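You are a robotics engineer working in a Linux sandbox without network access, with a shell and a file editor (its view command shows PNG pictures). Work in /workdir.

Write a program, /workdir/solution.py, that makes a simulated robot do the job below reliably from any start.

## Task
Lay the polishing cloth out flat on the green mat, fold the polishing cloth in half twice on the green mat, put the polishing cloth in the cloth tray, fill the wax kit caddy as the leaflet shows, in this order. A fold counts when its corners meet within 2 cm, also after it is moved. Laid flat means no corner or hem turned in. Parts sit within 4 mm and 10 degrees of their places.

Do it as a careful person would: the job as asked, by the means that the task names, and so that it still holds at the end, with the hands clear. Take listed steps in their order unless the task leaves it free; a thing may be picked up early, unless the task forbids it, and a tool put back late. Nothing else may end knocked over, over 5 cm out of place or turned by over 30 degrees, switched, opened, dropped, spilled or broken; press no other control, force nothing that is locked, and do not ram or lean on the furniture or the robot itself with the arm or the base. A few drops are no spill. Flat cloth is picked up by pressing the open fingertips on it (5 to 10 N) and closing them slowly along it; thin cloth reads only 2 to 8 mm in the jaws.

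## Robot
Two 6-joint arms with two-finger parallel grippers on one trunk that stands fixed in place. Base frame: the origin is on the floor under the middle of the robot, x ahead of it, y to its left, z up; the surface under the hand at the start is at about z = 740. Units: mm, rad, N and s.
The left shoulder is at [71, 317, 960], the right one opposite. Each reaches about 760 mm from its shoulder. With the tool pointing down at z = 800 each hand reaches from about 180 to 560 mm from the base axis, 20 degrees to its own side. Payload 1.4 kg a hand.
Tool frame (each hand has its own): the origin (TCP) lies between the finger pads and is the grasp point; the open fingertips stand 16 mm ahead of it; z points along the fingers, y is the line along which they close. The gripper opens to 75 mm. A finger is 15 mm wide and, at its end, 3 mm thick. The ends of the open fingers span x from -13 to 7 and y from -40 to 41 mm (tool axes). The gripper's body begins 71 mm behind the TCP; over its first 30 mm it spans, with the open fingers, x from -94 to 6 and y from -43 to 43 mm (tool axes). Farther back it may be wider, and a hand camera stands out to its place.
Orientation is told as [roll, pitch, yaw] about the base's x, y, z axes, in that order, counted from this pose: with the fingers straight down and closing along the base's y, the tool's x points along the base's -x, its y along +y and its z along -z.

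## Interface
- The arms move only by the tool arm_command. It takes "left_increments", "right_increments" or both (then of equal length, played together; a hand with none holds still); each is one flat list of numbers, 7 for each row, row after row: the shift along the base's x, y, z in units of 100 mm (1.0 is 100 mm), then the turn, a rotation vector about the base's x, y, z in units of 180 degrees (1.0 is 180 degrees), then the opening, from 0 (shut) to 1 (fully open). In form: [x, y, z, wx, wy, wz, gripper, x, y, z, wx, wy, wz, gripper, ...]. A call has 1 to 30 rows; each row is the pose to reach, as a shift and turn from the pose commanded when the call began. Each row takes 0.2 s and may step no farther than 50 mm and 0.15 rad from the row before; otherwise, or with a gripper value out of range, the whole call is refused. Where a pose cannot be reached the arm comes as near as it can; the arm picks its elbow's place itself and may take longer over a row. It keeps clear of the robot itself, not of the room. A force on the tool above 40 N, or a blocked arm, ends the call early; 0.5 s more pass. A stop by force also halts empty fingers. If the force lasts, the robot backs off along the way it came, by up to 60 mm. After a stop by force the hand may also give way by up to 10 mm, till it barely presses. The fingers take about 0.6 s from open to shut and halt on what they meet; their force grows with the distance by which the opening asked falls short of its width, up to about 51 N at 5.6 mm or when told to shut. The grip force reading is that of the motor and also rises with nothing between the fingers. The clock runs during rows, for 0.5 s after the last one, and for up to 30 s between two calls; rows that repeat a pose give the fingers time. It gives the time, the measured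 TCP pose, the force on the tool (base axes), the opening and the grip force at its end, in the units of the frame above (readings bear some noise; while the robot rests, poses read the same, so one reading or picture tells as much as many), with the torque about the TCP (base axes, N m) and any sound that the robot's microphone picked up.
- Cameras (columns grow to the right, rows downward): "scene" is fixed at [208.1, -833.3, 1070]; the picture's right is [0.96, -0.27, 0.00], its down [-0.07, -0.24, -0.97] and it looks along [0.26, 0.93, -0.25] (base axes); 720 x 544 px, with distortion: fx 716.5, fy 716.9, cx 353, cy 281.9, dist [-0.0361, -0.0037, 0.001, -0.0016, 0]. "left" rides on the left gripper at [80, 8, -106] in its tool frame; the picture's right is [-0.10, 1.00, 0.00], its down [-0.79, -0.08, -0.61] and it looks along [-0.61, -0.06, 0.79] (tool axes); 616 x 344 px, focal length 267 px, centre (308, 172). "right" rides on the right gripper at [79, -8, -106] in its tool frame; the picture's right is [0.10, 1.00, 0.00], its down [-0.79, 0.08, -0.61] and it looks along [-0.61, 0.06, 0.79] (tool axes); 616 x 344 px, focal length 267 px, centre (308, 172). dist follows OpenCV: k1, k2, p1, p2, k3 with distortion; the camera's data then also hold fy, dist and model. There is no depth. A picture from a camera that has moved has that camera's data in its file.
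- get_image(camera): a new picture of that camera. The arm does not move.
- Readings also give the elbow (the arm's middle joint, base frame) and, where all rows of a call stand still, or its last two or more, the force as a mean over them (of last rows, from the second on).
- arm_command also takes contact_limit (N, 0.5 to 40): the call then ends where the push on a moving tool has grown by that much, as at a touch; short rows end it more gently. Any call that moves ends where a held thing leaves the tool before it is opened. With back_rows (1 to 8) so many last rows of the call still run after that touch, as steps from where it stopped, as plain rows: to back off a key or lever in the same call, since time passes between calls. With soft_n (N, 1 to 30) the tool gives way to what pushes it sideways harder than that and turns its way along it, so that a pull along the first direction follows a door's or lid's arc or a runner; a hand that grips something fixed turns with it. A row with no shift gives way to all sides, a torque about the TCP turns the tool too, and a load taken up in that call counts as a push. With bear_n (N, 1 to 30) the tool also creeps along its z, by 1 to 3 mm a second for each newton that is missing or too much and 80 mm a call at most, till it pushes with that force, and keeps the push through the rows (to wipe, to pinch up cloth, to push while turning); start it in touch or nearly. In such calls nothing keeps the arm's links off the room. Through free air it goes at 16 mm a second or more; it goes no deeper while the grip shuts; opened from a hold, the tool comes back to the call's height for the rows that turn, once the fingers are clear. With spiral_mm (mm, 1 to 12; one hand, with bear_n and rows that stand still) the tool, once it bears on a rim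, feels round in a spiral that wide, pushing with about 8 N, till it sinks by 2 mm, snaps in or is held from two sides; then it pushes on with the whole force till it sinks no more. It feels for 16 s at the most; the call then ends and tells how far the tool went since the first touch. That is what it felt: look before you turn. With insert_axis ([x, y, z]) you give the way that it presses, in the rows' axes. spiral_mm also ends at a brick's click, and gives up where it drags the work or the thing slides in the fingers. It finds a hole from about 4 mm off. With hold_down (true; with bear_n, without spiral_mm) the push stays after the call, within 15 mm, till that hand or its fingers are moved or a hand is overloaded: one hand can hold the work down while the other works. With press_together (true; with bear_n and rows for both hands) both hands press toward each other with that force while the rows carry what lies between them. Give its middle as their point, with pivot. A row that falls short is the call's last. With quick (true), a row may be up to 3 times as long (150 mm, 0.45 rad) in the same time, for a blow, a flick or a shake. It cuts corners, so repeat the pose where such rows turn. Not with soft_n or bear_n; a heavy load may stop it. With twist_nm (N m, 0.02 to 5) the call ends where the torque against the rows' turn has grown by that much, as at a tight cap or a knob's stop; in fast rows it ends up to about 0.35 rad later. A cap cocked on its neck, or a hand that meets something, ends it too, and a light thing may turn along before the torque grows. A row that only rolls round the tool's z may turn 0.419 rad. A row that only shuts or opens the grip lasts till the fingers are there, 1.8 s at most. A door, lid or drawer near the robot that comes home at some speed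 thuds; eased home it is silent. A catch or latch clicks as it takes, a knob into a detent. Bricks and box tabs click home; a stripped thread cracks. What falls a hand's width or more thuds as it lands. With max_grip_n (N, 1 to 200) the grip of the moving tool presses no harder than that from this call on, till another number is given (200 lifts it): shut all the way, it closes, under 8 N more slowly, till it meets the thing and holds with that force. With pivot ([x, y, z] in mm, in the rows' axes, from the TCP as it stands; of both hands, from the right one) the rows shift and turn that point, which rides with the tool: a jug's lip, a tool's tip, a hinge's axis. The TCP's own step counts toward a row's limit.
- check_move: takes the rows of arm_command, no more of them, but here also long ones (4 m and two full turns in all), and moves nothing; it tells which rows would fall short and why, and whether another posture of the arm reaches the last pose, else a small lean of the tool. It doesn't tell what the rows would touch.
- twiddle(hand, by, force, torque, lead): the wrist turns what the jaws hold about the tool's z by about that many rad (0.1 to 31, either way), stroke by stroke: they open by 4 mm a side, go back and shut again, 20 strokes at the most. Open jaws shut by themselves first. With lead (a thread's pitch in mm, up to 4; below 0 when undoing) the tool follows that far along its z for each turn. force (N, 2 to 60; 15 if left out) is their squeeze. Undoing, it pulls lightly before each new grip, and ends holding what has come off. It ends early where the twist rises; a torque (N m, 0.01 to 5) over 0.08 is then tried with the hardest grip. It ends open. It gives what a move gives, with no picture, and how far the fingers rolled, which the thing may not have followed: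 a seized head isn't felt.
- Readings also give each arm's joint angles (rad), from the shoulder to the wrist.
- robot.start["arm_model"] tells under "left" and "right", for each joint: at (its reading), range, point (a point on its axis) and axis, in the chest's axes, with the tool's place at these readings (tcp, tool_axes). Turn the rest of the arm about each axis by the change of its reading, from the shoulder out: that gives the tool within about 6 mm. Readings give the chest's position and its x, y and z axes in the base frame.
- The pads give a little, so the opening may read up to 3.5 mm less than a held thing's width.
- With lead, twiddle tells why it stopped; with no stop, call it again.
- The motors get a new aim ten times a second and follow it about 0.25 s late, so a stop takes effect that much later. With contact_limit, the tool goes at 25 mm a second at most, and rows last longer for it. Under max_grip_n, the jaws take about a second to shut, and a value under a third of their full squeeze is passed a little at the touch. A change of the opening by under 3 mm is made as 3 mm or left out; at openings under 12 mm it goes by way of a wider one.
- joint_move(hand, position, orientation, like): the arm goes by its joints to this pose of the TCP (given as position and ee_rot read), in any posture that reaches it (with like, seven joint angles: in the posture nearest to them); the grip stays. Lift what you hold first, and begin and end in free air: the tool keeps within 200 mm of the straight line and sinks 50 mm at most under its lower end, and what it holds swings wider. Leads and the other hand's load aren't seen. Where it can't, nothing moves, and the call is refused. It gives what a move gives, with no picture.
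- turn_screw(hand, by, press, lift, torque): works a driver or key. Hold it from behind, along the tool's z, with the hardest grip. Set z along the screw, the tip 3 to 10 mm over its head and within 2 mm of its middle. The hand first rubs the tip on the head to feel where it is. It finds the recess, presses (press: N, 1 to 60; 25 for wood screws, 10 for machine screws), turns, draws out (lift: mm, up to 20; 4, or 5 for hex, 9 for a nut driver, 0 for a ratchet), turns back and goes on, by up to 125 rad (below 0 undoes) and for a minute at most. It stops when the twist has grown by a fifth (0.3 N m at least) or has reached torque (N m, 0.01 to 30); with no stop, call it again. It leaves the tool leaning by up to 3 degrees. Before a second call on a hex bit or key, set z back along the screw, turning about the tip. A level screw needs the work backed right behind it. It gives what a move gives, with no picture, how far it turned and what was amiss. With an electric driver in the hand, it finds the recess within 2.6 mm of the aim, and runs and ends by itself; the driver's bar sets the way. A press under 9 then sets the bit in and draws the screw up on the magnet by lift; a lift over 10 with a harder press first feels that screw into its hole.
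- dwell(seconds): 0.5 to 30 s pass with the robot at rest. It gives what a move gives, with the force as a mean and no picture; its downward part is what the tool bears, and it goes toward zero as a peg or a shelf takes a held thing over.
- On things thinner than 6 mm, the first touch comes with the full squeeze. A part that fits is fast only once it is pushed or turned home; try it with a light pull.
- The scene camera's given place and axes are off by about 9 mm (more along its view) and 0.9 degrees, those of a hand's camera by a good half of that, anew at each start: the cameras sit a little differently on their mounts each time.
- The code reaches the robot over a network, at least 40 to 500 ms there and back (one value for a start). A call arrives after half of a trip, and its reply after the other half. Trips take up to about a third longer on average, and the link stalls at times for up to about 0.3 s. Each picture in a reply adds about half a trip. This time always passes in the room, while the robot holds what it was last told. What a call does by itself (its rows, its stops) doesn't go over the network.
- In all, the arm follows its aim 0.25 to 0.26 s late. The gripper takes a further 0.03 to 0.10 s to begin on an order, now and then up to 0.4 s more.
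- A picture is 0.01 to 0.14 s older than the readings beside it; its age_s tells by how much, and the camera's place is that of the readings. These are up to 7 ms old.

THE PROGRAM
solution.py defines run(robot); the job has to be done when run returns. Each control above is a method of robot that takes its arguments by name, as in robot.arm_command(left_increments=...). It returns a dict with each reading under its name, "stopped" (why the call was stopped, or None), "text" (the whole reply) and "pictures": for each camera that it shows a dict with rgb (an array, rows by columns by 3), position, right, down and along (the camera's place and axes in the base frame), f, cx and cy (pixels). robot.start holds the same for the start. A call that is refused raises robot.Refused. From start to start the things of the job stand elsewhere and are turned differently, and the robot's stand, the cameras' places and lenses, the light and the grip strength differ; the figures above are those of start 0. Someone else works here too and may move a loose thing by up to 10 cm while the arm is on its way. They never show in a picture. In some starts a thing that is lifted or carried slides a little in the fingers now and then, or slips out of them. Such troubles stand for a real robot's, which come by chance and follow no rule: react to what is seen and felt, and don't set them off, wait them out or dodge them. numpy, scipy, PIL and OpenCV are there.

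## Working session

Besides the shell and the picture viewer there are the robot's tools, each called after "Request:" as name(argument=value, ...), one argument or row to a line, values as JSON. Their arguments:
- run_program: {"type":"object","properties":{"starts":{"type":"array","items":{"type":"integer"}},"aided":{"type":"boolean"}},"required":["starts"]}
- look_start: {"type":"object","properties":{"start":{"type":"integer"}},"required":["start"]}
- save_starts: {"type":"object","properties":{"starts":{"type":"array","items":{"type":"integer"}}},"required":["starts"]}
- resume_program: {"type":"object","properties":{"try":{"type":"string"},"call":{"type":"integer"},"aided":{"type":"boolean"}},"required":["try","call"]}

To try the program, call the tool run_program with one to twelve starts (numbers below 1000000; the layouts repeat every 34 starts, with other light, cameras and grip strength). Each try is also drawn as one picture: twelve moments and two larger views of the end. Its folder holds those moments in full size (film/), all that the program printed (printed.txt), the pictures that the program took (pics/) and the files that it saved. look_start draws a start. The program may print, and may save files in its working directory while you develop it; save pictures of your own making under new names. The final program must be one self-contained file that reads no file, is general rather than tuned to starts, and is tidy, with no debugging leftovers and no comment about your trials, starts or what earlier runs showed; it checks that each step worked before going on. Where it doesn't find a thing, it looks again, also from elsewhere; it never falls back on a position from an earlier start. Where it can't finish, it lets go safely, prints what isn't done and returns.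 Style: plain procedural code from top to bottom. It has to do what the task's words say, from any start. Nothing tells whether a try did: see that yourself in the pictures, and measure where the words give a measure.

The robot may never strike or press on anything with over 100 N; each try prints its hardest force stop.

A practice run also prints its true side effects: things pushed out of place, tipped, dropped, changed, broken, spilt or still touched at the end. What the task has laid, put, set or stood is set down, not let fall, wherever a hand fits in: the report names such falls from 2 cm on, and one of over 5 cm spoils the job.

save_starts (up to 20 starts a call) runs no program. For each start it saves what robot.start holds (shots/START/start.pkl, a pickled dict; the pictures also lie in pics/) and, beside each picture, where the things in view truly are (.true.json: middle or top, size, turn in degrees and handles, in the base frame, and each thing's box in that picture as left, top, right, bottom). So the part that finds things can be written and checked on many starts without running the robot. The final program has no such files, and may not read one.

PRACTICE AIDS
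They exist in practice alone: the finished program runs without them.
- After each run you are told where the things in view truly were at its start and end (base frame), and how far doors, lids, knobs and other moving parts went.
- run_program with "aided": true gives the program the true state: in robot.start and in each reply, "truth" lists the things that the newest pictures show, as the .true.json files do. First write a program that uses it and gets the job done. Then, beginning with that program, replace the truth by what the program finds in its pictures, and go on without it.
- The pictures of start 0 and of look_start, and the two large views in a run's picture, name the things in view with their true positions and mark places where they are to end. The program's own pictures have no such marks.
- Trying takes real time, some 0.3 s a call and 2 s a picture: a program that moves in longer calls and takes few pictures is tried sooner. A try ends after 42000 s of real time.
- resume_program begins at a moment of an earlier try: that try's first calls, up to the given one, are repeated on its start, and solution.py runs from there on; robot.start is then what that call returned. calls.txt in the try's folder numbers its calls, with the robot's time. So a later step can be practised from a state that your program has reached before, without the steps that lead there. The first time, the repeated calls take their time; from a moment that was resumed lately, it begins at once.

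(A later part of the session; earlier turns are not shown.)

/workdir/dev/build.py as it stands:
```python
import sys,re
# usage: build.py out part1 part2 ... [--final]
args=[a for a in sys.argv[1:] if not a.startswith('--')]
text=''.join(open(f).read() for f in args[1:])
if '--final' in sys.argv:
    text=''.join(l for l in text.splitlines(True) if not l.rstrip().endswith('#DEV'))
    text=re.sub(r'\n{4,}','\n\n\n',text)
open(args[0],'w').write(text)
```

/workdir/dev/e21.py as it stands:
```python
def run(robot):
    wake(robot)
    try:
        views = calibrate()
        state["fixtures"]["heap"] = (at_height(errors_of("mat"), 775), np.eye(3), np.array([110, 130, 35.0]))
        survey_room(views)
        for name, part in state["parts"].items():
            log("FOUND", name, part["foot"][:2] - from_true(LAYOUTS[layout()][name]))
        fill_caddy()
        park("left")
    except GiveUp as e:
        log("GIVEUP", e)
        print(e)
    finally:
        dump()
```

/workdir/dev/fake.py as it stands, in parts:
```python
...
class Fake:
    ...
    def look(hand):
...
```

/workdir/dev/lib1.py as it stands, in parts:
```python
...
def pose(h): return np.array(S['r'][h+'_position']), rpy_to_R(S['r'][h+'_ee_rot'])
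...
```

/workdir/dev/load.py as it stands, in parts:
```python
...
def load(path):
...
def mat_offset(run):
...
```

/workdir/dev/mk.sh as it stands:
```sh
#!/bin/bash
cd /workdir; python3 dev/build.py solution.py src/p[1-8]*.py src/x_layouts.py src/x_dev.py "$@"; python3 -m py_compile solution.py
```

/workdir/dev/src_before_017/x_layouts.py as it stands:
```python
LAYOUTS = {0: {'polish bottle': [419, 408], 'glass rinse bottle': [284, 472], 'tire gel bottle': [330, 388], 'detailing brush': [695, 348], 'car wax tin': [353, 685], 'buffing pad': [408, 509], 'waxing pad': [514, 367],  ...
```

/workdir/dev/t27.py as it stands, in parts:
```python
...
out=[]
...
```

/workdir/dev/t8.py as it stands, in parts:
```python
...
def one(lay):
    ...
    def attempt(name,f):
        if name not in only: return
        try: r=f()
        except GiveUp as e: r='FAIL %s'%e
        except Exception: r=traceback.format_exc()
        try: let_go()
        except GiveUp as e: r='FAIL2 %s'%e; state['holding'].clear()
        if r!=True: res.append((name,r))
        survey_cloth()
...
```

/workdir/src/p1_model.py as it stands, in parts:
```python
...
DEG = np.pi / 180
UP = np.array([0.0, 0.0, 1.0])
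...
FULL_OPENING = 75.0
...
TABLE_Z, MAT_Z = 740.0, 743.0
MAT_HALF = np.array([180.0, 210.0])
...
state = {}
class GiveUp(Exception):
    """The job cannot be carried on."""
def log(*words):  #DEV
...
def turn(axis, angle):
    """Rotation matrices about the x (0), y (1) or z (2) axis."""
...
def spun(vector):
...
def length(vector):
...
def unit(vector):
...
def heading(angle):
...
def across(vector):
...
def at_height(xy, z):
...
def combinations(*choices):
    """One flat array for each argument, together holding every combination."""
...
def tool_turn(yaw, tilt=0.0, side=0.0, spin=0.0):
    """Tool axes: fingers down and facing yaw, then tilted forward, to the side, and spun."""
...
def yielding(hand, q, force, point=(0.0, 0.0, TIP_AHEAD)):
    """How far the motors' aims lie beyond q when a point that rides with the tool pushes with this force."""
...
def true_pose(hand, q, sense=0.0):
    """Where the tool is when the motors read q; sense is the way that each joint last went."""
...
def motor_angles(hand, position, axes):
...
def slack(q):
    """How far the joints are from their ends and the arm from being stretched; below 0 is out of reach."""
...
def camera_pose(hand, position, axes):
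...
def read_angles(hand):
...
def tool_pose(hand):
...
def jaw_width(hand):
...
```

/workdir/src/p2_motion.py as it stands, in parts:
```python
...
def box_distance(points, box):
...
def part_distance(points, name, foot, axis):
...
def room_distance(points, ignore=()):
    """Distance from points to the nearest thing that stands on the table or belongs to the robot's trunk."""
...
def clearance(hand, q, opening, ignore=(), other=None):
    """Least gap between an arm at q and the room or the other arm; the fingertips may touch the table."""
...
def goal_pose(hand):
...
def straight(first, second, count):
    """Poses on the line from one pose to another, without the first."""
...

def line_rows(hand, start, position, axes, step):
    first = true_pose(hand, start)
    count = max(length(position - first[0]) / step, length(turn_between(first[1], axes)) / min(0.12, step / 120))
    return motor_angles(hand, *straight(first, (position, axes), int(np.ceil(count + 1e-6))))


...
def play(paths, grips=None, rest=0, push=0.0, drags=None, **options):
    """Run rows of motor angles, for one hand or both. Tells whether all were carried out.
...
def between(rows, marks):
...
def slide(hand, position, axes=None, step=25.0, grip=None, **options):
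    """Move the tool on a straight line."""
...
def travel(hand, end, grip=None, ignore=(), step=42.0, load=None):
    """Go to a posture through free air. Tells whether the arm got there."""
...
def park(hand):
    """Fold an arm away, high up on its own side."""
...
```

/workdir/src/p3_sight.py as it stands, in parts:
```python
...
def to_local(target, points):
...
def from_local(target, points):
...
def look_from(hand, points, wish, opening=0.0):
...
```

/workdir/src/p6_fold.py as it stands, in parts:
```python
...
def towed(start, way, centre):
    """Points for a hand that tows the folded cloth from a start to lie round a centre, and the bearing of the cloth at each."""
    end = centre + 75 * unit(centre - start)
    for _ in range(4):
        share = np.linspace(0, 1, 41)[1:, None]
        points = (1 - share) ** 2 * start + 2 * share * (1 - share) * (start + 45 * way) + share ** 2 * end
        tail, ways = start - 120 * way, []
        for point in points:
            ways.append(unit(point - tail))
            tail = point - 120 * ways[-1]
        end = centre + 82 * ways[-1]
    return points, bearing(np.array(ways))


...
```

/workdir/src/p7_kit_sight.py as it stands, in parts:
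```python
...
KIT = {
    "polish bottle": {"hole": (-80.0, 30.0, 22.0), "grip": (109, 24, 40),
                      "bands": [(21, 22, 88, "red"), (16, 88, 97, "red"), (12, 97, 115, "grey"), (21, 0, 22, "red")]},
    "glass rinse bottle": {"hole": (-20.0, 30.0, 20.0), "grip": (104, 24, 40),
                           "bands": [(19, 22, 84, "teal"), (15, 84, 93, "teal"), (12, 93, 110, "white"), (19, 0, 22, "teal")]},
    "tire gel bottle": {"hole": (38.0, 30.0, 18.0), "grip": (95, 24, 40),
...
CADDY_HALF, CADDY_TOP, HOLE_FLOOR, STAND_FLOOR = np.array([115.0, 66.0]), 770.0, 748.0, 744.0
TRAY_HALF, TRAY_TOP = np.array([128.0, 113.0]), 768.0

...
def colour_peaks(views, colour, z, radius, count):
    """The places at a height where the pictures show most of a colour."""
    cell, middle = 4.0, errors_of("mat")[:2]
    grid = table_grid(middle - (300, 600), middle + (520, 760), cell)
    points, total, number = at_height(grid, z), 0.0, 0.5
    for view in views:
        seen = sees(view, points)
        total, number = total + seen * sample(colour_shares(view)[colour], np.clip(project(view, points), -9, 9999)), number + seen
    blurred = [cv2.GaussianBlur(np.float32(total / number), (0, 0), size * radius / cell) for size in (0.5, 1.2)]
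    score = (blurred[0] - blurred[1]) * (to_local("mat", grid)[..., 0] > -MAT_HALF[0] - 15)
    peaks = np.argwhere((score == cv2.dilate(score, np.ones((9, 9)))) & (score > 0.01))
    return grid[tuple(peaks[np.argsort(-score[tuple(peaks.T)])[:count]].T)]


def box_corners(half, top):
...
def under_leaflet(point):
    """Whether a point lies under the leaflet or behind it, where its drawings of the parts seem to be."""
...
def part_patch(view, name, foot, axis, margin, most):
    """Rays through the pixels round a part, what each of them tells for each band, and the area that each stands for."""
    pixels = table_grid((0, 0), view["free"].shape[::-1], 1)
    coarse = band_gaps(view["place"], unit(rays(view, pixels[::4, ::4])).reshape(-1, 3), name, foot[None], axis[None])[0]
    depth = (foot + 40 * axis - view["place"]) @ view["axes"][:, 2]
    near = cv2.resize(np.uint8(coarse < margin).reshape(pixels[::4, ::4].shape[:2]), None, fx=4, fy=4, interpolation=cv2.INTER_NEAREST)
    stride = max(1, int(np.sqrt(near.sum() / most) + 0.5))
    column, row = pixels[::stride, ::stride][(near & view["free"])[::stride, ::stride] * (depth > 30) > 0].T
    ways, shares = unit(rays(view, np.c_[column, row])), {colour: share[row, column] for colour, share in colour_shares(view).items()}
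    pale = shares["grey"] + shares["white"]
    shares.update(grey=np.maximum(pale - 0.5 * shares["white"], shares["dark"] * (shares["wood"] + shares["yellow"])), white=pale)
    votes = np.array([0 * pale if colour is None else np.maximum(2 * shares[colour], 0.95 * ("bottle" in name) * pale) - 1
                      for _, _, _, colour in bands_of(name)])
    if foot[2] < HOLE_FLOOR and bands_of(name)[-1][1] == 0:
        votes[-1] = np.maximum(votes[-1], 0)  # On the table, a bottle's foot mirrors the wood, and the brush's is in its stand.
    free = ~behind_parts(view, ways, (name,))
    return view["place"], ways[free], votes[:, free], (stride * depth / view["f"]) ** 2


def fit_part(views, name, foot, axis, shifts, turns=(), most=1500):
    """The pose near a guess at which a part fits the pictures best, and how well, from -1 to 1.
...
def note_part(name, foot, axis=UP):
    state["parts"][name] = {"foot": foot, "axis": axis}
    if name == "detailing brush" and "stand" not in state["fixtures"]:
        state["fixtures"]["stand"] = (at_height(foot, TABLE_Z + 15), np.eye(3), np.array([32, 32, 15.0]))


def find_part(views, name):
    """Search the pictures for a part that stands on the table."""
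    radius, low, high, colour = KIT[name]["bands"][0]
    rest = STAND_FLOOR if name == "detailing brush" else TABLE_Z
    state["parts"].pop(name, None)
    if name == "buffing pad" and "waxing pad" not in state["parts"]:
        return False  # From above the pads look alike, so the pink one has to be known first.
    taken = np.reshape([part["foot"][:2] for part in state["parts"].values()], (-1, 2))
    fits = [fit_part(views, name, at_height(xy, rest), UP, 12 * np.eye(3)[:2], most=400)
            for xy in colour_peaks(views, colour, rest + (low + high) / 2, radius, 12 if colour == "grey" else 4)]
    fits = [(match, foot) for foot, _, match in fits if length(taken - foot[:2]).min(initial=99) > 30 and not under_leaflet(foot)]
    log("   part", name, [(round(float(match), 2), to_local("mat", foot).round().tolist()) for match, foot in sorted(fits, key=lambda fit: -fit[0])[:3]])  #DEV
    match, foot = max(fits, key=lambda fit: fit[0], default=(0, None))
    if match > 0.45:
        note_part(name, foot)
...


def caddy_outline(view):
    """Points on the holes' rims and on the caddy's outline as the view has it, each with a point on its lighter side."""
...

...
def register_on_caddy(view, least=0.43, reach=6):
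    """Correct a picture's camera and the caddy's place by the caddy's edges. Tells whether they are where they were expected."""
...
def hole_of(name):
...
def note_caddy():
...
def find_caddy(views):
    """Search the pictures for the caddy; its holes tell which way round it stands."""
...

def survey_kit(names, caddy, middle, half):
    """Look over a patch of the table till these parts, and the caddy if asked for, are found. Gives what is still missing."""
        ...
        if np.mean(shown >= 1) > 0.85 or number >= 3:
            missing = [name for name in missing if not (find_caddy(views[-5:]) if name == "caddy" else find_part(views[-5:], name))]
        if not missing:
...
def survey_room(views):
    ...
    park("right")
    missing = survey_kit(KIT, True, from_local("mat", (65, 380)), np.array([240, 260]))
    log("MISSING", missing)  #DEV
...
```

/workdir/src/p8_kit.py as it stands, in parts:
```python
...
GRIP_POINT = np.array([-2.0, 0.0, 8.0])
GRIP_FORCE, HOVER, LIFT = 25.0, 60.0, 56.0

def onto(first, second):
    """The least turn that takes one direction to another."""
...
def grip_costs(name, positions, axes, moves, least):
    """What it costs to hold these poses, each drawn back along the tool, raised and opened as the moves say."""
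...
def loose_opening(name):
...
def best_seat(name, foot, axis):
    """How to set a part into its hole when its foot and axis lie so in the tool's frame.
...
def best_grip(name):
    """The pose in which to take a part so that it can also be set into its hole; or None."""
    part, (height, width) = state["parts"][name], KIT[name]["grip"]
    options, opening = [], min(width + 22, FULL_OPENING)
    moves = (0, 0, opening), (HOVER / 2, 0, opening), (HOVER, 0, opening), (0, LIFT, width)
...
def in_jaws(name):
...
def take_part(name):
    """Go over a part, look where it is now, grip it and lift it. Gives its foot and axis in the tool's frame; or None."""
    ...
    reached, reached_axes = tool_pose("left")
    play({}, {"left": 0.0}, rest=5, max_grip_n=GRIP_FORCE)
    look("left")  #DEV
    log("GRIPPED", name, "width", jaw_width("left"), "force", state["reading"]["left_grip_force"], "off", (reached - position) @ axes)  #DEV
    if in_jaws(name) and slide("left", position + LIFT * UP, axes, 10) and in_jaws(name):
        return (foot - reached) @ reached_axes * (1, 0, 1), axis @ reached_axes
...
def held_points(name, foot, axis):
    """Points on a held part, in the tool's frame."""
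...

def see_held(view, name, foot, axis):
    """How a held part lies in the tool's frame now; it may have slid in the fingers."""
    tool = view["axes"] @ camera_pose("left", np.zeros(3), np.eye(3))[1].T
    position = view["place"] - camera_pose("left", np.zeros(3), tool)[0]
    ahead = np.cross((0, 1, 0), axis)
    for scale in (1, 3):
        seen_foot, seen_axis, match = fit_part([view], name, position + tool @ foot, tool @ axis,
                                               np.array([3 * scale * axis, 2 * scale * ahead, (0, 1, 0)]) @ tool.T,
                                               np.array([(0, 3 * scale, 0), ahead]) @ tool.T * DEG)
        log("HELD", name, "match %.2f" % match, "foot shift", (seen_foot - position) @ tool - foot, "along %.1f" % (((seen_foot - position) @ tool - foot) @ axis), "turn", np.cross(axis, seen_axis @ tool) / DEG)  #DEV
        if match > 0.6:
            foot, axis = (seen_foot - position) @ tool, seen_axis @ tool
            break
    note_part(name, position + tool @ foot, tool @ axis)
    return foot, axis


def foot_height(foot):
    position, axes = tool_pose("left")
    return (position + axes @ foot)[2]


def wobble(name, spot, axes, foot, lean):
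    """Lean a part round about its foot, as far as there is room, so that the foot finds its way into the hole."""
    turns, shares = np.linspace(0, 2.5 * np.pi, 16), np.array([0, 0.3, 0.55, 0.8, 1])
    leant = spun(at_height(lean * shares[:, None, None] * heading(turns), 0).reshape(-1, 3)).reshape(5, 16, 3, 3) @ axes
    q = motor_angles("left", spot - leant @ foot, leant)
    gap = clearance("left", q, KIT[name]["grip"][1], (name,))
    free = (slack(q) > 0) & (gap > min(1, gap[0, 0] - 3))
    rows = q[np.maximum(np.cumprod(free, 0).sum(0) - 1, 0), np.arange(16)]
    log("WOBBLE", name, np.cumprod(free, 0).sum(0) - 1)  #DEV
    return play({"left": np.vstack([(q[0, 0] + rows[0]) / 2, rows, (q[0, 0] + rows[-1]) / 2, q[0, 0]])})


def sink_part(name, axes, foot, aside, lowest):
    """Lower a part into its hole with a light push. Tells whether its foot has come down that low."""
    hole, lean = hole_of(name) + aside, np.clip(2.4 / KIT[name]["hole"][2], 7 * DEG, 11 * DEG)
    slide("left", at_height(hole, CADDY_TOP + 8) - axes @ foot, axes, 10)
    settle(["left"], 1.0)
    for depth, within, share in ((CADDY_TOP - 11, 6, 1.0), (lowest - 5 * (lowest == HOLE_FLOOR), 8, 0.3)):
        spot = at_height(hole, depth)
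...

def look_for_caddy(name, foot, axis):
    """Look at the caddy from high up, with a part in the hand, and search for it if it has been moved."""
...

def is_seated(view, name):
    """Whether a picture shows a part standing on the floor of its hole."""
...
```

```bash
cd /workdir; python3 - <<'E'
p='src/p7_kit_sight.py'; s=open(p).read()
s=s.replace('''    score = (blurred[0] - blurred[1]) * (to_local("mat", grid)[..., 0] > -MAT_HALF[0] - 15)
''','''    score = (blurred[0] - blurred[1]) * (to_local("mat", grid)[..., 0] > TABLE_FRONT) * (to_local("mat", grid)[..., 1] < TABLE_LEFT)
''')
s=s.replace('''TRAY_HALF, TRAY_TOP =''','''TABLE_FRONT, TABLE_LEFT = -195.0, 675.0  # How far from the mat's middle a part can stand on the table.
TRAY_HALF, TRAY_TOP =''')
s=s.replace('np.maximum(votes[-1], 0)','np.maximum(votes[-1], state.get("fade", 0))')
open(p,'w').write(s)
E
cat > dev/t32.py <<'E'
from load import *
import sys,re
S.log=lambda *w: None
for run in sys.argv[1:]:
    VV=load(run); V={v['number']:v for v in VV}; s=int(run.split('start')[1]); L=S.LAYOUTS[s]; conv=mat_offset(run)
    n=0; done=set()
    for line in open(f'/workdir/runs/{run}/log.txt'):
        m=re.search(r'picture (\d+)',line)
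        if m: n=int(m.group(1))
        m=re.search(r'SEEN (.*) match',line)
        if m and m.group(1) not in done:
            name=m.group(1); done.add(name); true=at_height(conv(np.array(L[name])),744 if 'brush' in name else 740); out=[]
            state['parts']={}; state['seated']=[]
            for fade in (0,-0.3,-1):
                state['fade']=fade
                f,a,mm=fit_part([V[n]],name,true+(3,-3,0),UP,6*np.eye(3)[:2])
                way=unit((true-V[n]['place'])[:2]); e=(f-true)[:2]
                out.append("%5.1f %5.1f (%.2f)"%(e@way,e@across(way),mm))
            print(s,name[:6],' | '.join(out))
E
cd dev; ./mk.sh dev/e21.py; (python3 t32.py 031_start{0,1,3,4} & python3 t32.py 031_start{9,10,22,26}; wait)
```

```text
9 polish   7.4  -0.7 (0.72) |   7.4  -0.7 (0.72) |   7.4  -0.7 (0.72)
9 glass    1.7   1.4 (0.85) |   1.8   1.6 (0.85) |   1.9   1.7 (0.84)
9 tire g  -0.8  -2.8 (0.90) |  -0.6  -2.9 (0.90) |  -0.8  -2.9 (0.89)
10 polish   3.2  -1.2 (0.88) |   3.1  -1.1 (0.87) |   5.9  -1.0 (0.84)
10 glass    6.6   0.3 (0.83) |   6.6   0.3 (0.82) |   6.7   0.3 (0.81)
10 tire g   9.2  -0.5 (0.92) |   9.8  -0.5 (0.91) |   9.7  -0.5 (0.91)
10 detail   6.9   1.6 (0.89) |   6.9   1.6 (0.77) |   2.7   1.4 (0.55)
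22 polish   6.0   2.4 (0.87) |   6.0   2.4 (0.87) |   6.0   2.4 (0.87)
26 polish  10.9   1.6 (0.63) |  10.8   1.4 (0.63) |  10.8   1.3 (0.63)
0 polish   2.7   1.5 (0.87) |   3.1   1.5 (0.85) |   3.5   1.6 (0.83)
0 glass    7.2   2.7 (0.91) |   7.3   2.9 (0.90) |   7.4   3.3 (0.90)
0 detail   0.3   1.3 (0.86) |   0.3   1.3 (0.86) |   0.3   1.3 (0.86)
1 polish   0.6  -0.1 (0.68) |   0.7  -0.1 (0.67) |   0.9  -0.1 (0.64)
1 glass    3.4   1.4 (0.93) |   3.9   1.5 (0.92) |   3.8   2.5 (0.92)
1 tire g   4.8   0.6 (0.91) |   3.7   0.7 (0.91) |   3.8   0.7 (0.91)
4 polish   2.7  -1.4 (0.81) |   3.5  -1.5 (0.78) |   3.8  -1.4 (0.75)
4 glass    0.2  -0.2 (0.84) |   0.2  -0.2 (0.81) |   0.3  -0.2 (0.79)
4 tire g   0.4   0.4 (0.85) |   0.4   0.2 (0.81) |   0.5   0.5 (0.75)
4 detail   5.5  -0.8 (0.87) |   5.6  -0.7 (0.79) |  11.3  -0.9 (0.64)
4 car wa   3.0   0.7 (0.87) |   3.0   0.7 (0.87) |   3.0   0.7 (0.87)
4 waxing   0.8  -0.6 (0.84) |   0.8  -0.6 (0.84) |   0.8  -0.6 (0.84)
```

```bash
cd /workdir/dev; for r in 9 10 26 0; do grep -h "HELD" ../runs/031_start$r/log.txt | awk '!s[$4]++' | cut -c14-140 | sed "s/^/$r /"; done; python3 - <<'E'
s=open('t32.py').read()
s=s.replace("for fade in (0,-0.3,-1):","for fade in (0,-1):").replace("6*np.eye(3)[:2]","6*np.eye(3)").replace('''"%5.1f %5.1f (%.2f)"%(e@way,e@across(way),mm)''','''"%5.1f %5.1f z %5.1f (%.2f)"%(e@way,e@across(way),(f-true)[2],mm)''').replace("print(s,name[:6],","print(s,name[:6],(V[n]['place']-true).round(),(V[n]['q']/DEG).round(),")
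open('t33.py','w').write(s)
E
(python3 t33.py 031_start{0,1,3,4} & python3 t33.py 031_start{9,10,22,26}; wait)
```

```text
9 HELD polish bottle match 0.72 foot shift [1.9 1.1 2.2] along -2.9 turn [-0.1  1.7  0.1]
9 HELD glass rinse bottle match 0.89 foot shift [-0.   0.1  2.3] along -2.1 turn [-0.5  0.5  0.2]
9 HELD tire gel bottle match 0.83 foot shift [2.5 0.3 1.3] along -2.5 turn [-0.2  0.5  0.1]
10 HELD polish bottle match 0.81 foot shift [ 0.3 -0.3  3.9] along -3.6 turn [ 0.5  1.9 -0.2]
10 HELD glass rinse bottle match 0.84 foot shift [ 0.8 -0.1  0.4] along -0.9 turn [ 0.2  1.6 -0.2]
10 HELD tire gel bottle match 0.88 foot shift [ 2.1  0.5 -3.8] along 0.9 turn [-0.3  1.5  0.4]
10 HELD detailing brush match 0.85 foot shift [ 17.6   1.4 -11.5] along -8.1 turn [-0.2  7.2  0.3]
26 HELD polish bottle match 0.31 foot shift [-7.1  2.   5.2] along 2.0 turn [-0.3 -1.5  0.4]
0 HELD polish bottle match 0.83 foot shift [-0.2 -1.4  0.5] along -0.4 turn [ 0.4 -0.1 -0.2]
0 HELD glass rinse bottle match 0.91 foot shift [ 3.5  1.3 -3.4] along 0.7 turn [-1.1  2.7  0.8]
0 HELD detailing brush match 0.82 foot shift [10.7  0.9 -5.6] along -5.8 turn [ 0.2  5.2 -0.2]
9 polish [-164.   65.  190.] [-22.  43.  72.  22.   0.  -1.]   8.3  -0.7 z  -0.5 (0.72) |   7.8  -0.7 z  -0.3 (0.72)
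9 glass  [-138.  -41.  243.] [ 21.   8. 113.  36.  -1.  -4.]   3.3   1.4 z  -1.8 (0.87) |   3.9   1.5 z  -2.4 (0.87)
9 tire g [-173.  -23.  201.] [ 14. -12. 140.  16.  -3.  -5.]  -8.4  -1.9 z   5.2 (0.89) |  -7.7  -1.9 z   4.7 (0.88)
10 polish [-156.  -50.  226.] [ 23.  11. 112.  33.  -1.  -2.]   5.1  -1.1 z  -1.5 (0.89) |   7.6  -1.0 z  -3.6 (0.88)
10 glass  [-125. -131.  179.] [  8. -28. 152.  25.  27.  35.]   2.6   0.7 z   2.0 (0.81) |   6.3   0.3 z   0.2 (0.81)
10 tire g [-191.    8.  146.] [  7.  -8. 150.  -8.  -6.  -4.]   2.0  -0.8 z   2.4 (0.90) |   2.0  -0.8 z   2.4 (0.90)
10 detail [-195.   14.  119.] [  3.  24. 120. -17.  -2.  -1.]   1.7   1.4 z   3.3 (0.88) |   1.2   1.4 z   3.3 (0.56)
22 polish [-139. -104.  184.] [ 47.  -7. 139.   7.  -4.  -6.]   9.0   2.7 z  -1.5 (0.87) |   9.0   2.7 z  -1.5 (0.87)
26 polish [-181.   43.  159.] [-14.  -7. 144.  -7.   3.   3.]   4.2   0.6 z   1.8 (0.60) |   2.9   0.4 z   2.1 (0.60)
0 polish [-132.  -34.  237.] [ 16.  11. 110.  40.   0.   3.]   4.1   1.5 z  -2.5 (0.89) |   7.2   1.5 z  -5.3 (0.89)
0 glass  [-118. -114.  199.] [ 31. -24. 147.  25.  11.  16.]   5.6   3.0 z   1.0 (0.91) |   7.6   3.3 z  -0.1 (0.90)
0 detail [-183.  -18.  123.] [ 2. 41. 91. -7.  5.  4.]  -1.0   1.2 z   0.3 (0.85) |  -1.0   1.2 z   0.3 (0.85)
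1 polish [-179.   11.  200.] [  0.   2. 126.  18.  -0.  -2.]   3.5   0.1 z  -2.2 (0.70) |   6.0   0.4 z  -3.3 (0.69)
1 glass  [-176.  -19.  195.] [ 10. -17. 143.  20.   1.  -1.]   0.2   1.6 z   2.0 (0.91) |   2.9   2.6 z   0.4 (0.91)
1 tire g [-201.   10.  120.] [-16.  48.  78.  -1.  13.   8.]  -3.1   0.9 z   2.5 (0.91) |  -2.7   0.9 z   2.4 (0.90)
4 polish [-114.   47.  255.] [-16.  11. 109.  50.   0.  -5.]   5.0  -1.1 z  -3.1 (0.83) |   7.3  -1.4 z  -6.7 (0.82)
4 glass  [-96. -44. 263.] [ 29.  11. 109.  56.   2.  -1.]   0.3  -0.3 z  -0.2 (0.83) |   0.3  -0.3 z  -0.4 (0.79)
4 tire g [-97.  41. 253.] [-21.  46.  59.  71.   1.  -1.]  -1.8   0.8 z   3.2 (0.84) |   1.0   0.3 z  -1.1 (0.76)
4 detail [-155.   61.  187.] [-18.  45.  67.  35.   0.  -3.]  -1.5  -0.3 z   3.6 (0.85) |  16.2  -1.1 z  -4.5 (0.71)
4 car wa [-102.   97.  176.] [-24.  -6. 144.  26.  -5. -16.]   5.4   0.6 z  -3.5 (0.93) |   5.4   0.6 z  -3.5 (0.93)
4 waxing [-85. -90. 199.] [  8. -11. 143.  40.  11.  39.]   1.9  -0.6 z  -2.1 (0.85) |   1.9  -0.6 z  -2.1 (0.85)
```

```bash
cd /workdir; python3 - <<'E'
p='src/p7_kit_sight.py'; s=open(p).read()
s=s.replace('state.get("fade", 0)','0')
# lying parts
a=s.index('def find_part('); b=s.index('def caddy_outline')
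s=s[:a]+'''def find_part(views, name, fallen=False):
    """Search the pictures for a part that stands on the table or, if it may have fallen, lies there or stands on the caddy."""
    radius, low, high, colour = KIT[name]["bands"][0]
    rest, middle = STAND_FLOOR if name == "detailing brush" else TABLE_Z, (low + high) / 2
    state["parts"].pop(name, None)
    if name == "buffing pad" and "waxing pad" not in state["parts"]:
        return False  # From above the pads look alike, so the pink one has to be known first.
    count, level = 8 if colour == "grey" else 4, 12 * np.eye(3)[:2]
    fits = [fit_part(views, name, at_height(xy, rest), UP, level, most=400) for xy in colour_peaks(views, colour, rest + middle, radius, count)]
    if fallen:
        fits += [fit_part(views, name, at_height(xy, CADDY_TOP), UP, level, most=400)
                 for xy in colour_peaks(views, colour, CADDY_TOP + middle, radius, count) if box_distance(at_height(xy, CADDY_TOP), state["fixtures"]["caddy"]) < 5]
        lying = TABLE_Z + max(band[0] for band in KIT[name]["bands"])
        fits += [fit_part(views, name, at_height(xy, lying) - middle * axis, axis, level, [0.35 * UP], 300)
                 for xy in colour_peaks(views, colour, lying, radius, 3) for axis in at_height(heading(np.arange(6) * np.pi / 3), 0)]
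    fits = [(match - 0.05 * (1 - axis[2]), foot, axis) for foot, axis, match in fits if not under_leaflet(foot + middle * axis)
            and all(part_distance(foot + middle * axis, other, part["foot"], part["axis"]) > 5 for other, part in state["parts"].items())]
    log("   part", name, [(round(float(match), 2), to_local("mat", foot).round().tolist(), int(axis[2])) for match, foot, axis in sorted(fits, key=lambda fit: -fit[0])[:3]])  #DEV
    match, foot, axis = max(fits, key=lambda fit: fit[0], default=(0, None, None))
    if match > 0.45:
        note_part(name, foot, axis)
    return match > 0.45


'''+s[b:]
s=s.replace('def survey_kit(names, caddy, middle, half):','def survey_kit(names, caddy, middle, half, fallen=False):').replace('find_part(views[-5:], name))]','find_part(views[-5:], name, fallen))]')
s=s.replace('''    if name == "detailing brush" and "stand" not in state["fixtures"]:
''','''    if name == "detailing brush" and foot[2] == STAND_FLOOR:
''')
open(p,'w').write(s)

p='src/p8_kit.py'; s=open(p).read()
s=s.replace('GRIP_FORCE, HOVER, LIFT = 25.0, 60.0, 56.0','HOVER, LIFT = 60.0, 54.0')
s=s.replace('''    part, (height, width) = state["parts"][name], KIT[name]["grip"]
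''','''    part, (height, width, _) = state["parts"][name], KIT[name]["grip"]
''')
s=s.replace('max_grip_n=GRIP_FORCE','max_grip_n=KIT[name]["grip"][2]')
s=s.replace('''    look("left")  #DEV
    log("GRIPPED"''','''    log("GRIPPED"''')
s=s.replace('''    if in_jaws(name) and slide("left", position + LIFT * UP, axes, 10) and in_jaws(name):''','''    if in_jaws(name) and slide("left", position + LIFT * UP, axes, 14) and in_jaws(name):''')
a=s.index('def see_held('); b=s.index('def look_for_caddy')
s=s[:a]+'''def see_held(view, name, foot, axis):
    """How a held part lies in the tool's frame now, for it may have slid in the fingers, and whether the picture shows it."""
    tool = view["axes"] @ camera_pose("left", np.zeros(3), np.eye(3))[1].T
    position, ahead = view["place"] - camera_pose("left", np.zeros(3), tool)[0], np.cross((0, 1, 0), axis)

    def fit(along, scale):
        seen_foot, seen_axis, match = fit_part([view], name, position + tool @ foot, tool @ axis,
                                               np.array([along * axis, 2 * scale * ahead, (0, 1, 0)]) @ tool.T,
                                               np.array([(0, 3 * scale, 0), ahead]) @ tool.T * DEG)
        log("HELD", name, "match %.2f" % match, "foot shift", (seen_foot - position) @ tool - foot, "along %.1f" % (((seen_foot - position) @ tool - foot) @ axis), "turn", np.cross(axis, seen_axis @ tool) / DEG)  #DEV
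        return (seen_foot - position) @ tool, seen_axis @ tool, match

    shown = "pad" in name  # A pad is squeezed out of its shape.
    for scale in () if shown else (1, 3):
        seen = fit(3 * scale, scale)
        if seen[2] > 0.55:
            foot, axis, shown = seen if abs((seen[0] - foot) @ axis) > 5 else fit(0.1, scale)
            break
    note_part(name, position + tool @ foot, tool @ axis)
    return foot, axis, bool(shown)


def foot_place(foot):
    position, axes = tool_pose("left")
    return position + axes @ foot


def leant_rows(axes, foot, spots, leans):
    """Postures that hold a part's foot at these spots while its top leans by these level vectors."""
    turned = spun(np.cross(UP, at_height(leans, 0))) @ axes
    return motor_angles("left", spots - turned @ foot, turned)


def best_lean(name, axes, foot, axis, tried):
    """Which way, and how far, a part can lean over its hole; ways that have been tried are avoided."""
    ways, shares = combinations(np.arange(24) * 15 * DEG, np.array([1, 0.75, 0.5, 0.3]))
    leans = np.clip(3.8 / KIT[name]["hole"][2], 11 * DEG, 20 * DEG) * shares[:, None] * heading(ways)
    q = leant_rows(axes, foot, at_height(hole_of(name), CADDY_TOP - 4), np.vstack([leans, [0, 0]]))
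    position, tool = true_pose("left", q)
    load = position[:, None] + held_points(name, foot, axis) @ np.swapaxes(tool, 1, 2)
    gap = np.minimum(clearance("left", q, KIT[name]["grip"][1], (name,)), room_distance(load, (name, "caddy")).min(1))
    cost = 4 * (1 - shares) + np.maximum(min(6, gap[-1]) - gap[:-1], 0) + 100 * (slack(q[:-1]) < 0.01) + 0.5 * np.abs(heading(ways) @ axes[:2, 0])
    return leans[np.argmin(cost + sum(1.5 * np.maximum(heading(ways) @ unit(lean) + 0.3, 0) for lean in tried))]


def sink_part(name, axes, foot, lean, lowest):
    """Dip the low edge of a leaning part into its hole, slide it to the wall, set it upright and lower it.

    The arm only pushes lightly, so that the hole can guide the foot. Tells whether it has come down.
    """
    hole, way = hole_of(name), unit(lean)

    def follow(stops, counts, trim):
        """Each stop gives the foot's shift along and across the lean, its height, the share of the lean, and the push forward and down."""
        along, aside, z, share, forward, down = between(np.array(stops, float), np.interp(np.arange(sum(counts)) + 1, np.cumsum((0,) + counts), np.arange(len(stops)))).T
        q = leant_rows(axes, foot, at_height(hole + np.outer(along, way) + np.outer(aside, across(way)), z), np.outer(share, lean))
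        done = not np.isnan(q).any() and play({"left": q + trim + yielding("left", q, at_height(np.outer(forward, way), -down), foot)})
        log("SINK", name, "foot", to_local("caddy", foot_place(foot)) - KIT[name]["hole"][:2], "z %.1f" % foot_place(foot)[2], "lean", lean / DEG)  #DEV
        return done

    over = (-4.5, 0, CADDY_TOP + KIT[name]["hole"][2] * length(lean) + 6, 1, 0, 0)
    if not follow([(0, 0, HOLE_FLOOR + LIFT, 0, 0, 0), over], (5,), 0):
        return False
    trim, entered = 0.7 * (state["goal"]["left"] - read_angles("left")), (0, 0, CADDY_TOP - 7, 0, 0, 1.8)
    if not follow([over, (-4.5, 0, CADDY_TOP, 1, 0, 1.2), (-4.5, 3, CADDY_TOP, 1, 0, 1.5), (-4, -3, CADDY_TOP, 1, 0, 1.5), (-3, 0, CADDY_TOP, 1, 0.4, 1.5),
                   (3, 0, CADDY_TOP - 3, 1, 1.1, 1.5), (2, 0, CADDY_TOP - 5, 0, 0.6, 1.5), entered], (3, 1, 2, 1, 4, 5, 2), trim) or foot_place(foot)[2] > CADDY_TOP - 5:
        return False
    down = (0, 0, lowest, 0, 0, 1.5 * (lowest == HOLE_FLOOR))
    if follow([entered, down], (4,), trim) and foot_place(foot)[2] > lowest + 4:
        follow([down] + [(0, 0, lowest, share, 0, 2.0) for share in (0.3, -0.3, 0)], (2, 3, 2), trim)
    return foot_place(foot)[2] < max(CADDY_TOP - 11, lowest + 3)


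def release_part(name, rise):
    """Stop pushing, open the fingers a little and draw the hand up."""
    position, axes = tool_pose("left")
    slide("left", position, axes)
    play({}, {"left": loose_opening(name)}, rest=3)
    slide("left", position + rise * UP, axes, 12)


def seat_part(name, foot, axis):
    """Carry a held part over its hole, look at both, set it in and let go; if it won't go in, it is still held."""
    trusted, tried = False, []
    for _ in range(8):
        cost, axes, lowest = best_seat(name, foot, axis)
        over = leant_rows(axes, foot, at_height(hole_of(name), HOLE_FLOOR + LIFT), np.zeros(2))
        if not np.isfinite(cost) or not travel("left", over, 0.0, (name,), 30, held_points(name, foot, axis)) or not in_jaws(name):
            return False
        view = look("left")
        foot, seen_axis, _ = see_held(view, name, foot, axis)
        axes, axis = onto(axes @ seen_axis, UP) @ axes, seen_axis
        if not register_on_caddy(view) and not trusted:
            trusted = look_for_caddy(name, foot, axis)
            continue
        tried.append(best_lean(name, axes, foot, axis, tried))
        if sink_part(name, axes, foot, tried[-1], lowest):
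            state["seated"].append(name)
            if KIT[name]["grip"][0] < 60 or stays_put(name, foot, axis):
                release_part(name, HOLE_FLOOR + LIFT - lowest)
                note_caddy()
                return True
            state["seated"].remove(name)
        if not in_jaws(name):
            return False
        position, axes = tool_pose("left")
        slide("left", position + (HOLE_FLOOR + LIFT - foot_place(foot)[2]) * UP, axes, 12)
    return False


def stays_put(name, foot, axis):
    """Whether a tall part lies in the fingers as before, so that its foot is as low as the hand says."""
    seen_foot, _, shown = see_held(look("left"), name, foot, axis)
    return shown and foot_place(seen_foot)[2] < CADDY_TOP - 6 and length(foot_place(seen_foot)[:2] - hole_of(name)) < 13


def stand_aside(name, foot, axis):
    """Stand a held part on a free spot of the mat and let go of it."""
    for spot in from_local("mat", [(0, 130), (-90, 130), (90, 130), (0, 40)]):
        level = tool_turn(0.0, np.arctan2(-axis[0], -axis[2]))
        axes = turn(2, np.arange(0, 360, 15) * DEG) @ onto(level @ axis, UP) @ level
        cost = grip_costs(name, at_height(spot, MAT_Z) - axes @ foot, axes, [(0, rise, loose_opening(name)) for rise in (0, 50)], 5)
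        axes = axes[np.argmin(cost)]
        if np.isfinite(cost.min()) and room_distance(at_height(spot, MAT_Z + 20), (name,)) > 45 and travel(
                "left", leant_rows(axes, foot, at_height(spot, MAT_Z + 50), np.zeros(2)), 0.0, (name,), 30, held_points(name, foot, axis)):
            slide("left", at_height(spot, MAT_Z - 2) - axes @ foot, axes, 8)
            release_part(name, 50)
            note_part(name, at_height(spot, MAT_Z))
            return


'''+s[b:]
a=s.index('def is_seated(')
s=s[:a]+'''def is_seated(name):
    """Whether a picture, from where the hand is or else from farther off, shows a part standing on the floor of its hole."""
    for wish in (None, (-190, 0, 330), (-60, 150, 330)):
        floor = at_height(hole_of(name), HOLE_FLOOR)
        state["floor"] = 950.0
        view = look("left") if wish is None else look_from("left", floor + box_corners((50, 50), 840) - TABLE_Z * UP, floor + wish, FULL_OPENING)
        if register_on_caddy(view) or wish is None or find_caddy([view]):
            floor = at_height(hole_of(name), HOLE_FLOOR)
            foot, _, match = fit_part([view], name, floor, UP, np.diag([1.5, 1.5, 6.0]))
            log("SEATED", name, "match %.2f" % match, "off", foot - floor)  #DEV
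            if match > 0.45 and length(foot - floor) < 10:
                return True
    return False


def fill_caddy():
    """Set the parts into their holes in the leaflet's order. A part that is not where it was is searched for again."""
    park("right")
    for name in KIT:
        for attempt in range(4):
            held, start = take_part(name) if name in state["parts"] else None, goal_pose("left")[0][:2]
            log("TAKEN", name, held is not None)  #DEV
            if held is not None and seat_part(name, *held):
                if is_seated(name):
                    break
                state["seated"].remove(name)
            elif held is not None and in_jaws(name):
                stand_aside(name, *see_held(look("left"), name, *held)[:2])
                continue
            log("FAILED", name, state.get("stopped"), jaw_width("left"))  #DEV
            state["fallen"] = state.get("fallen") or held is not None or attempt > 0
            near = (start + goal_pose("left")[0][:2]) / 2
            if survey_kit([name], False, near, np.array([150, 150]), state["fallen"]):
                survey_kit([name], False, from_local("mat", KIT_MIDDLE), KIT_HALF, True)
        else:
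            raise GiveUp("the %s is not in the caddy" % name)
'''
s=s.replace('''            state["fallen"] = state.get("fallen") or held is not None or attempt > 0
''','').replace('''np.array([150, 150]), state["fallen"])''','''np.array([150, 150]), True)''').replace('for attempt in range(4):','for _ in range(4):')
open(p,'w').write(s)
p='src/p7_kit_sight.py'; s=open(p).read()
s=s.replace('survey_kit(KIT, True, from_local("mat", (65, 380)), np.array([240, 260]))','survey_kit(KIT, True, from_local("mat", KIT_MIDDLE), KIT_HALF)')
s=s.replace('TRAY_HALF, TRAY_TOP =','KIT_MIDDLE, KIT_HALF = np.array([65.0, 380.0]), np.array([240.0, 260.0])  # The table beside the mat.\nTRAY_HALF, TRAY_TOP =')
open(p,'w').write(s)
E
cat dev/t27.py; cat dev/fake.py
```

```text
# planner dry run for the caddy in all layouts
from fake import *
import sys
out=[]
S.log=lambda *w: out.append(w)
for lay in [int(a) for a in sys.argv[1:]]:
    load('006_start3'); fake_world.__globals__['true_room']=lambda:None
    fake_world(lay); state['seated']=[]; true_room(); L=LAYOUTS[lay]
    state['fixtures'].pop('leaflet')
    place_target('caddy',(*L['wax kit caddy'],L['caddy yaw']*DEG),(1,1,.01)); note_caddy()
    line=[]; t=time.time()
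    for name in KIT:
        out.clear(); g=best_grip(name)
        if g is None: line.append(name[:3]+' NONE %d'%length(state['parts'][name]['foot'][:2]-(60,300)))
        else:
            pos,axes=g; p=state['parts'][name]; foot,axis=(p['foot']-pos)@axes,UP@axes
            a=travel('left',motor_angles('left',pos-HOVER*axes[:,2],axes),46); slide('left',pos,axes); slide('left',pos+LIFT*UP,axes,grip=0)
            c,ax,low=best_seat(name,foot,axis); os.environ['W']=str(KIT[name]['grip'][1])
            b=travel('left',motor_angles('left',at_height(hole_of(name),800)-ax@foot,ax),0.,(name,),30,held_points(name,foot,axis))
            q=motor_angles('left',at_height(hole_of(name),low)-ax@foot,ax); gap=clearance('left',q,loose_opening(name),(name,))
            pass
            line.append(f"{name[:3]} {out[0][2][5:]} t{out[0][3][1]} g{out[0][3][3]}/{gap:.0f}"+(f' DROP{low-744:.0f}' if low>744 else '')+('' if a else ' NOROUTE1')+('' if b else ' NOROUTE2'))
        state['seated'].append(name); note_caddy()
    print(lay,' | '.join(line),'%.0fs'%(time.time()-t),flush=True)
# a kinematic stand-in for the robot: checks rows and lets plans be tried without the simulator
from load import *
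class Refused(Exception): pass
class Fake:
    Refused=Refused
    def __init__(s,start):
        s.start=start; s.t=0; s.pose={h:chain(h,state['aim'][h])[2:] for h in HANDS}; s.w={h:75. for h in HANDS}; s.calls=0
    def reading(s):
        r={'stopped':None,'text':'','time_s':s.t}
        for h in HANDS:
            q=solve_chain(h,*s.pose[h]); sg=1 if h=='left' else -1
            assert not np.isnan(q).any()
            q=q-FRICTION_LAG*state['sense'][h]-yielding(h,state['goal'][h],state['push'][h])
            r[h+'_joint angles']=[-sg*q[0],q[1],0,q[2],q[3],sg*q[4]+np.pi/2,sg*q[5]]; r[h+'_grip_width']=max(s.w[h],float(os.environ.get('W',5))); r[h+'_force']=[0,0,0]
        return r
    def arm_command(s,**k):
        for h in HANDS:
            if h+'_increments' in k:
                rows=np.reshape(k[h+'_increments'],(-1,7)); assert len(rows)<=30
                p0,R0=s.pose[h]; p,R=p0,R0
                for r in rows:
                    p2=p0+r[:3]*100; R2=spun(r[3:6]*np.pi)@R0
                    if length(p2-p)>50 or length(turn_between(R,R2))>0.15: raise Refused('step')
                    p,R=p2,R2
                s.pose[h]=(p,R); s.w[h]=rows[-1,6]*75; n=len(rows)
        s.t+=0.2*n+0.8; s.calls+=1
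        return s.reading()
    def dwell(s,seconds): return s.reading()
    def get_image(s,camera): return {'pictures':{},'truth':[]}
def fake_world(lay,base='006_start3'):
    V=load(base)
    start=pickle.load(open(f'/workdir/shots/{lay}/start.pkl','rb'))
    start['truth']=[{'name':k,'centre':v} for k,v in LAYOUTS[lay].items() if k!='caddy yaw']
    state['holding']={}; state['pictures']=[]; state['push']={h:np.zeros(3) for h in HANDS}; state['layout']=lay
    errors_of('mat')[:]=[*(np.array(LAYOUTS[lay]['cloth tray'])+(0,355)),0]
    for h,sg in (('left',1),('right',-1)):
        state['goal'][h]=state['aim'][h]=np.array([sg*0.75,-0.15,1.65,1.35,0,0]); state['sense'][h]=np.zeros(6)
    state['robot']=Fake(start); state['reading']=state['robot'].reading(); state['parts']={}; state['fixtures']={}
    true_room(); state['floor']=870
    def look(hand):
        v={"hand":hand,"rgb":V[0]['rgb'],"q":read_angles(hand),"sense":read_sense(hand),"opening":jaw_width(hand),"other":read_angles(OTHER[hand]),"f":V[0]['f'],"centre":V[0]['centre'],'number':0}
        place_view(v); state['pictures'].append(v); return v
    S.look=look; S.register_on_mat=lambda *a:True
```

```bash
cd /workdir/dev; python3 - <<'E'
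s=open('t27.py').read()
s=s.replace("hole_of(name),800)","hole_of(name),802)").replace("""            pass
""","""            lean=best_lean(name,ax,foot,axis,[]); lean2=best_lean(name,ax,foot,axis,[lean]); o0=out[0]; ok=sink_part(name,ax,foot,lean,low); zz=foot_place(foot)[2]
            if name=='waxing pad': slide('left',goal_pose('left')[0]+50*UP); stand_aside(name,foot,axis)
            else: release_part(name,54)
""").replace("""+(f' DROP{low-744:.0f}' if low>744 else '')""","""+f' L{length(lean)/DEG:.0f},{length(lean2)/DEG:.0f} z{zz:.0f}'+(f' DROP{low-748:.0f}' if low>748 else '')""")
open('t27.py','w').write(s)
s=open('e21.py').read()
s=s.replace("""    finally:""","""    except Exception:
        import traceback
        log("CRASH", traceback.format_exc())
    finally:""")
open('e21.py','w').write(s)
E
./mk.sh dev/e21.py; (python3 t27.py 0 11 5 & python3 t27.py 3 29 22; wait) 2>&1 | cut -c1-330
```

```text
Traceback (most recent call last):
  File "/workdir/dev/t27.py", line 23, in <module>
    else: release_part(name,54)
          ~~~~~~~~~~~~^^^^^^^^^
  File "/workdir/solution.py", line 2463, in release_part
    slide("left", position + rise * UP, axes, 12)
    ~~~~~^^^^^^^^^^^^^^^^^^^^^^^^^^^^^^^^^^^^^^^^
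  File "/workdir/solution.py", line 465, in slide
    return play({hand: rows}, None if grip is None else {hand: grip}, **options)
  File "/workdir/solution.py", line 376, in play
    raise GiveUp("a pose is out of reach")
solution.GiveUp: a pose is out of reach
Traceback (most recent call last):
  File "/workdir/dev/t27.py", line 23, in <module>
    else: release_part(name,54)
          ~~~~~~~~~~~~^^^^^^^^^
  File "/workdir/solution.py", line 2463, in release_part
    slide("left", position + rise * UP, axes, 12)
    ~~~~~^^^^^^^^^^^^^^^^^^^^^^^^^^^^^^^^^^^^^^^^
  File "/workdir/solution.py", line 465, in slide
    return play({hand: rows}, None if grip is None else {hand: grip}, **options)
  File "/workdir/solution.py", line 376, in play
    raise GiveUp("a pose is out of reach")
solution.GiveUp: a pose is out of reach
```

```bash
cd /workdir; python3 - <<'E'
p='src/p2_motion.py'; s=open(p).read()
s=s.replace('''    return motor_angles(hand, *straight(first, (position, axes), int(np.ceil(count + 1e-6))))
''','''    rows = motor_angles(hand, *straight(first, (position, axes), int(np.ceil(count + 1e-6))))
    reached = np.cumprod(~np.isnan(rows).any(1)) > 0
    return rows[reached] if reached.any() else start[None]
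''')
s=s.replace('''def line_rows(hand, start, position, axes, step):
''','''def line_rows(hand, start, position, axes, step):
    """Rows on a straight line, as far as the arm reaches."""
''')
open(p,'w').write(s)
p='src/p8_kit.py'; s=open(p).read()
a=s.index('def release_part('); b=s.index('def seat_part')
s=s[:a]+'''def release_part(name, position, axes):
    """Stop pushing, open the fingers a little and draw the hand up to a pose."""
    play({"left": read_angles("left")}, {"left": [0.0, loose_opening(name)]}, rest=3)
    slide("left", position, axes, 12)


'''+s[b:]
s=s.replace('''        tried.append(best_lean(name, axes, foot, axis, tried))
''','''        tried.append(best_lean(name, axes, foot, axis, tried))
        above = at_height(hole_of(name), HOLE_FLOOR + LIFT) - axes @ foot
''').replace('release_part(name, HOLE_FLOOR + LIFT - lowest)','release_part(name, above, axes)')
s=s.replace('''        position, axes = tool_pose("left")
        slide("left", position + (HOLE_FLOOR + LIFT - foot_place(foot)[2]) * UP, axes, 12)
''','''        slide("left", above, axes, 12)
''').replace('release_part(name, 50)','release_part(name, at_height(spot, MAT_Z + 50) - axes @ foot, axes)')
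open(p,'w').write(s)
E
cd dev; sed -i 's/release_part(name,54)/release_part(name,at_height(hole_of(name),802)-ax@foot,ax)/' t27.py; ./mk.sh dev/e21.py; (python3 t27.py 0 11 5 & python3 t27.py 3 29 22; wait) 2>&1 | cut -c1-330
```

```text
3 pol 5.9 t56 g14/61 L11,11 z736 | gla 0.6 t21 g63/20 L11,11 z802 | tir 1.3 t28 g60/15 L12,12 z802 | det 2.9 t42 g77/23 L20,20 z802 | car 3.2 t21 g45/10 L11,11 z802 | buf 10.6 t35 g28/6 L11,11 z802 DROP8 | wax 53.8 t42 g57/-1 L11,11 z802 DROP15 5s
0 pol 0.4 t21 g69/77 L11,11 z802 | gla 1.6 t28 g24/27 L11,11 z802 | tir 3.2 t42 g60/14 L12,12 z802 | det 5.8 t56 g50/23 L20,20 z802 | car 7.2 t21 g83/4 L11,11 z802 | buf 3.6 t42 g56/14 L11,11 z802 | wax 76.9 t56 g21/-4 L11,11 z802 DROP15 5s
29 pol 0.4 t21 g67/77 L11,11 z802 | gla 1.0 t28 g92/18 L11,11 z802 | tir 1.9 t35 g80/17 L12,12 z802 | det 5.9 t56 g77/19 L20,20 z802 | car 6.5 t28 g39/6 L11,11 z802 | buf 12.4 t35 g34/4 L11,11 z802 DROP8 | wax 55.8 t49 g39/-2 L11,11 z802 DROP15 5s
11 pol 1.0 t28 g27/54 L11,11 z802 | gla 0.7 t21 g79/21 L11,11 z802 | tir 0.4 t21 g55/20 L12,12 z802 | det 1.3 t28 g78/19 L20,20 z802 | car 22.7 t35 g49/2 L11,11 z802 DROP15 | buf 6.5 t28 g84/5 L11,11 z802 | wax 7.0 t28 g86/5 L11,11 z802 5s
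22 pol 2.9 t42 g39/56 L11,11 z802 | gla 1.8 t35 g68/22 L11,11 z802 | tir 1.0 t28 g76/19 L12,12 z802 | det 2.9 t42 g77/20 L20,20 z802 | car 5.1 t42 g37/9 L11,11 z737 | buf 0.4 t21 g89/16 L11,11 z802 | wax 0.8 t21 g89/14 L11,11 z742 4s
5 pol 0.9 t21 g24/77 L11,11 z802 | gla 0.4 t21 g73/21 L11,11 z802 | tir 0.1 t14 g54/19 L12,12 z802 | det 2.1 t35 g77/21 L20,20 z740 | car 1.4 t14 g22/10 L11,11 z743 | buf 0.3 t14 g32/14 L11,11 z744 | wax 0.7 t7 g94/16 L11,11 z744 5s
```

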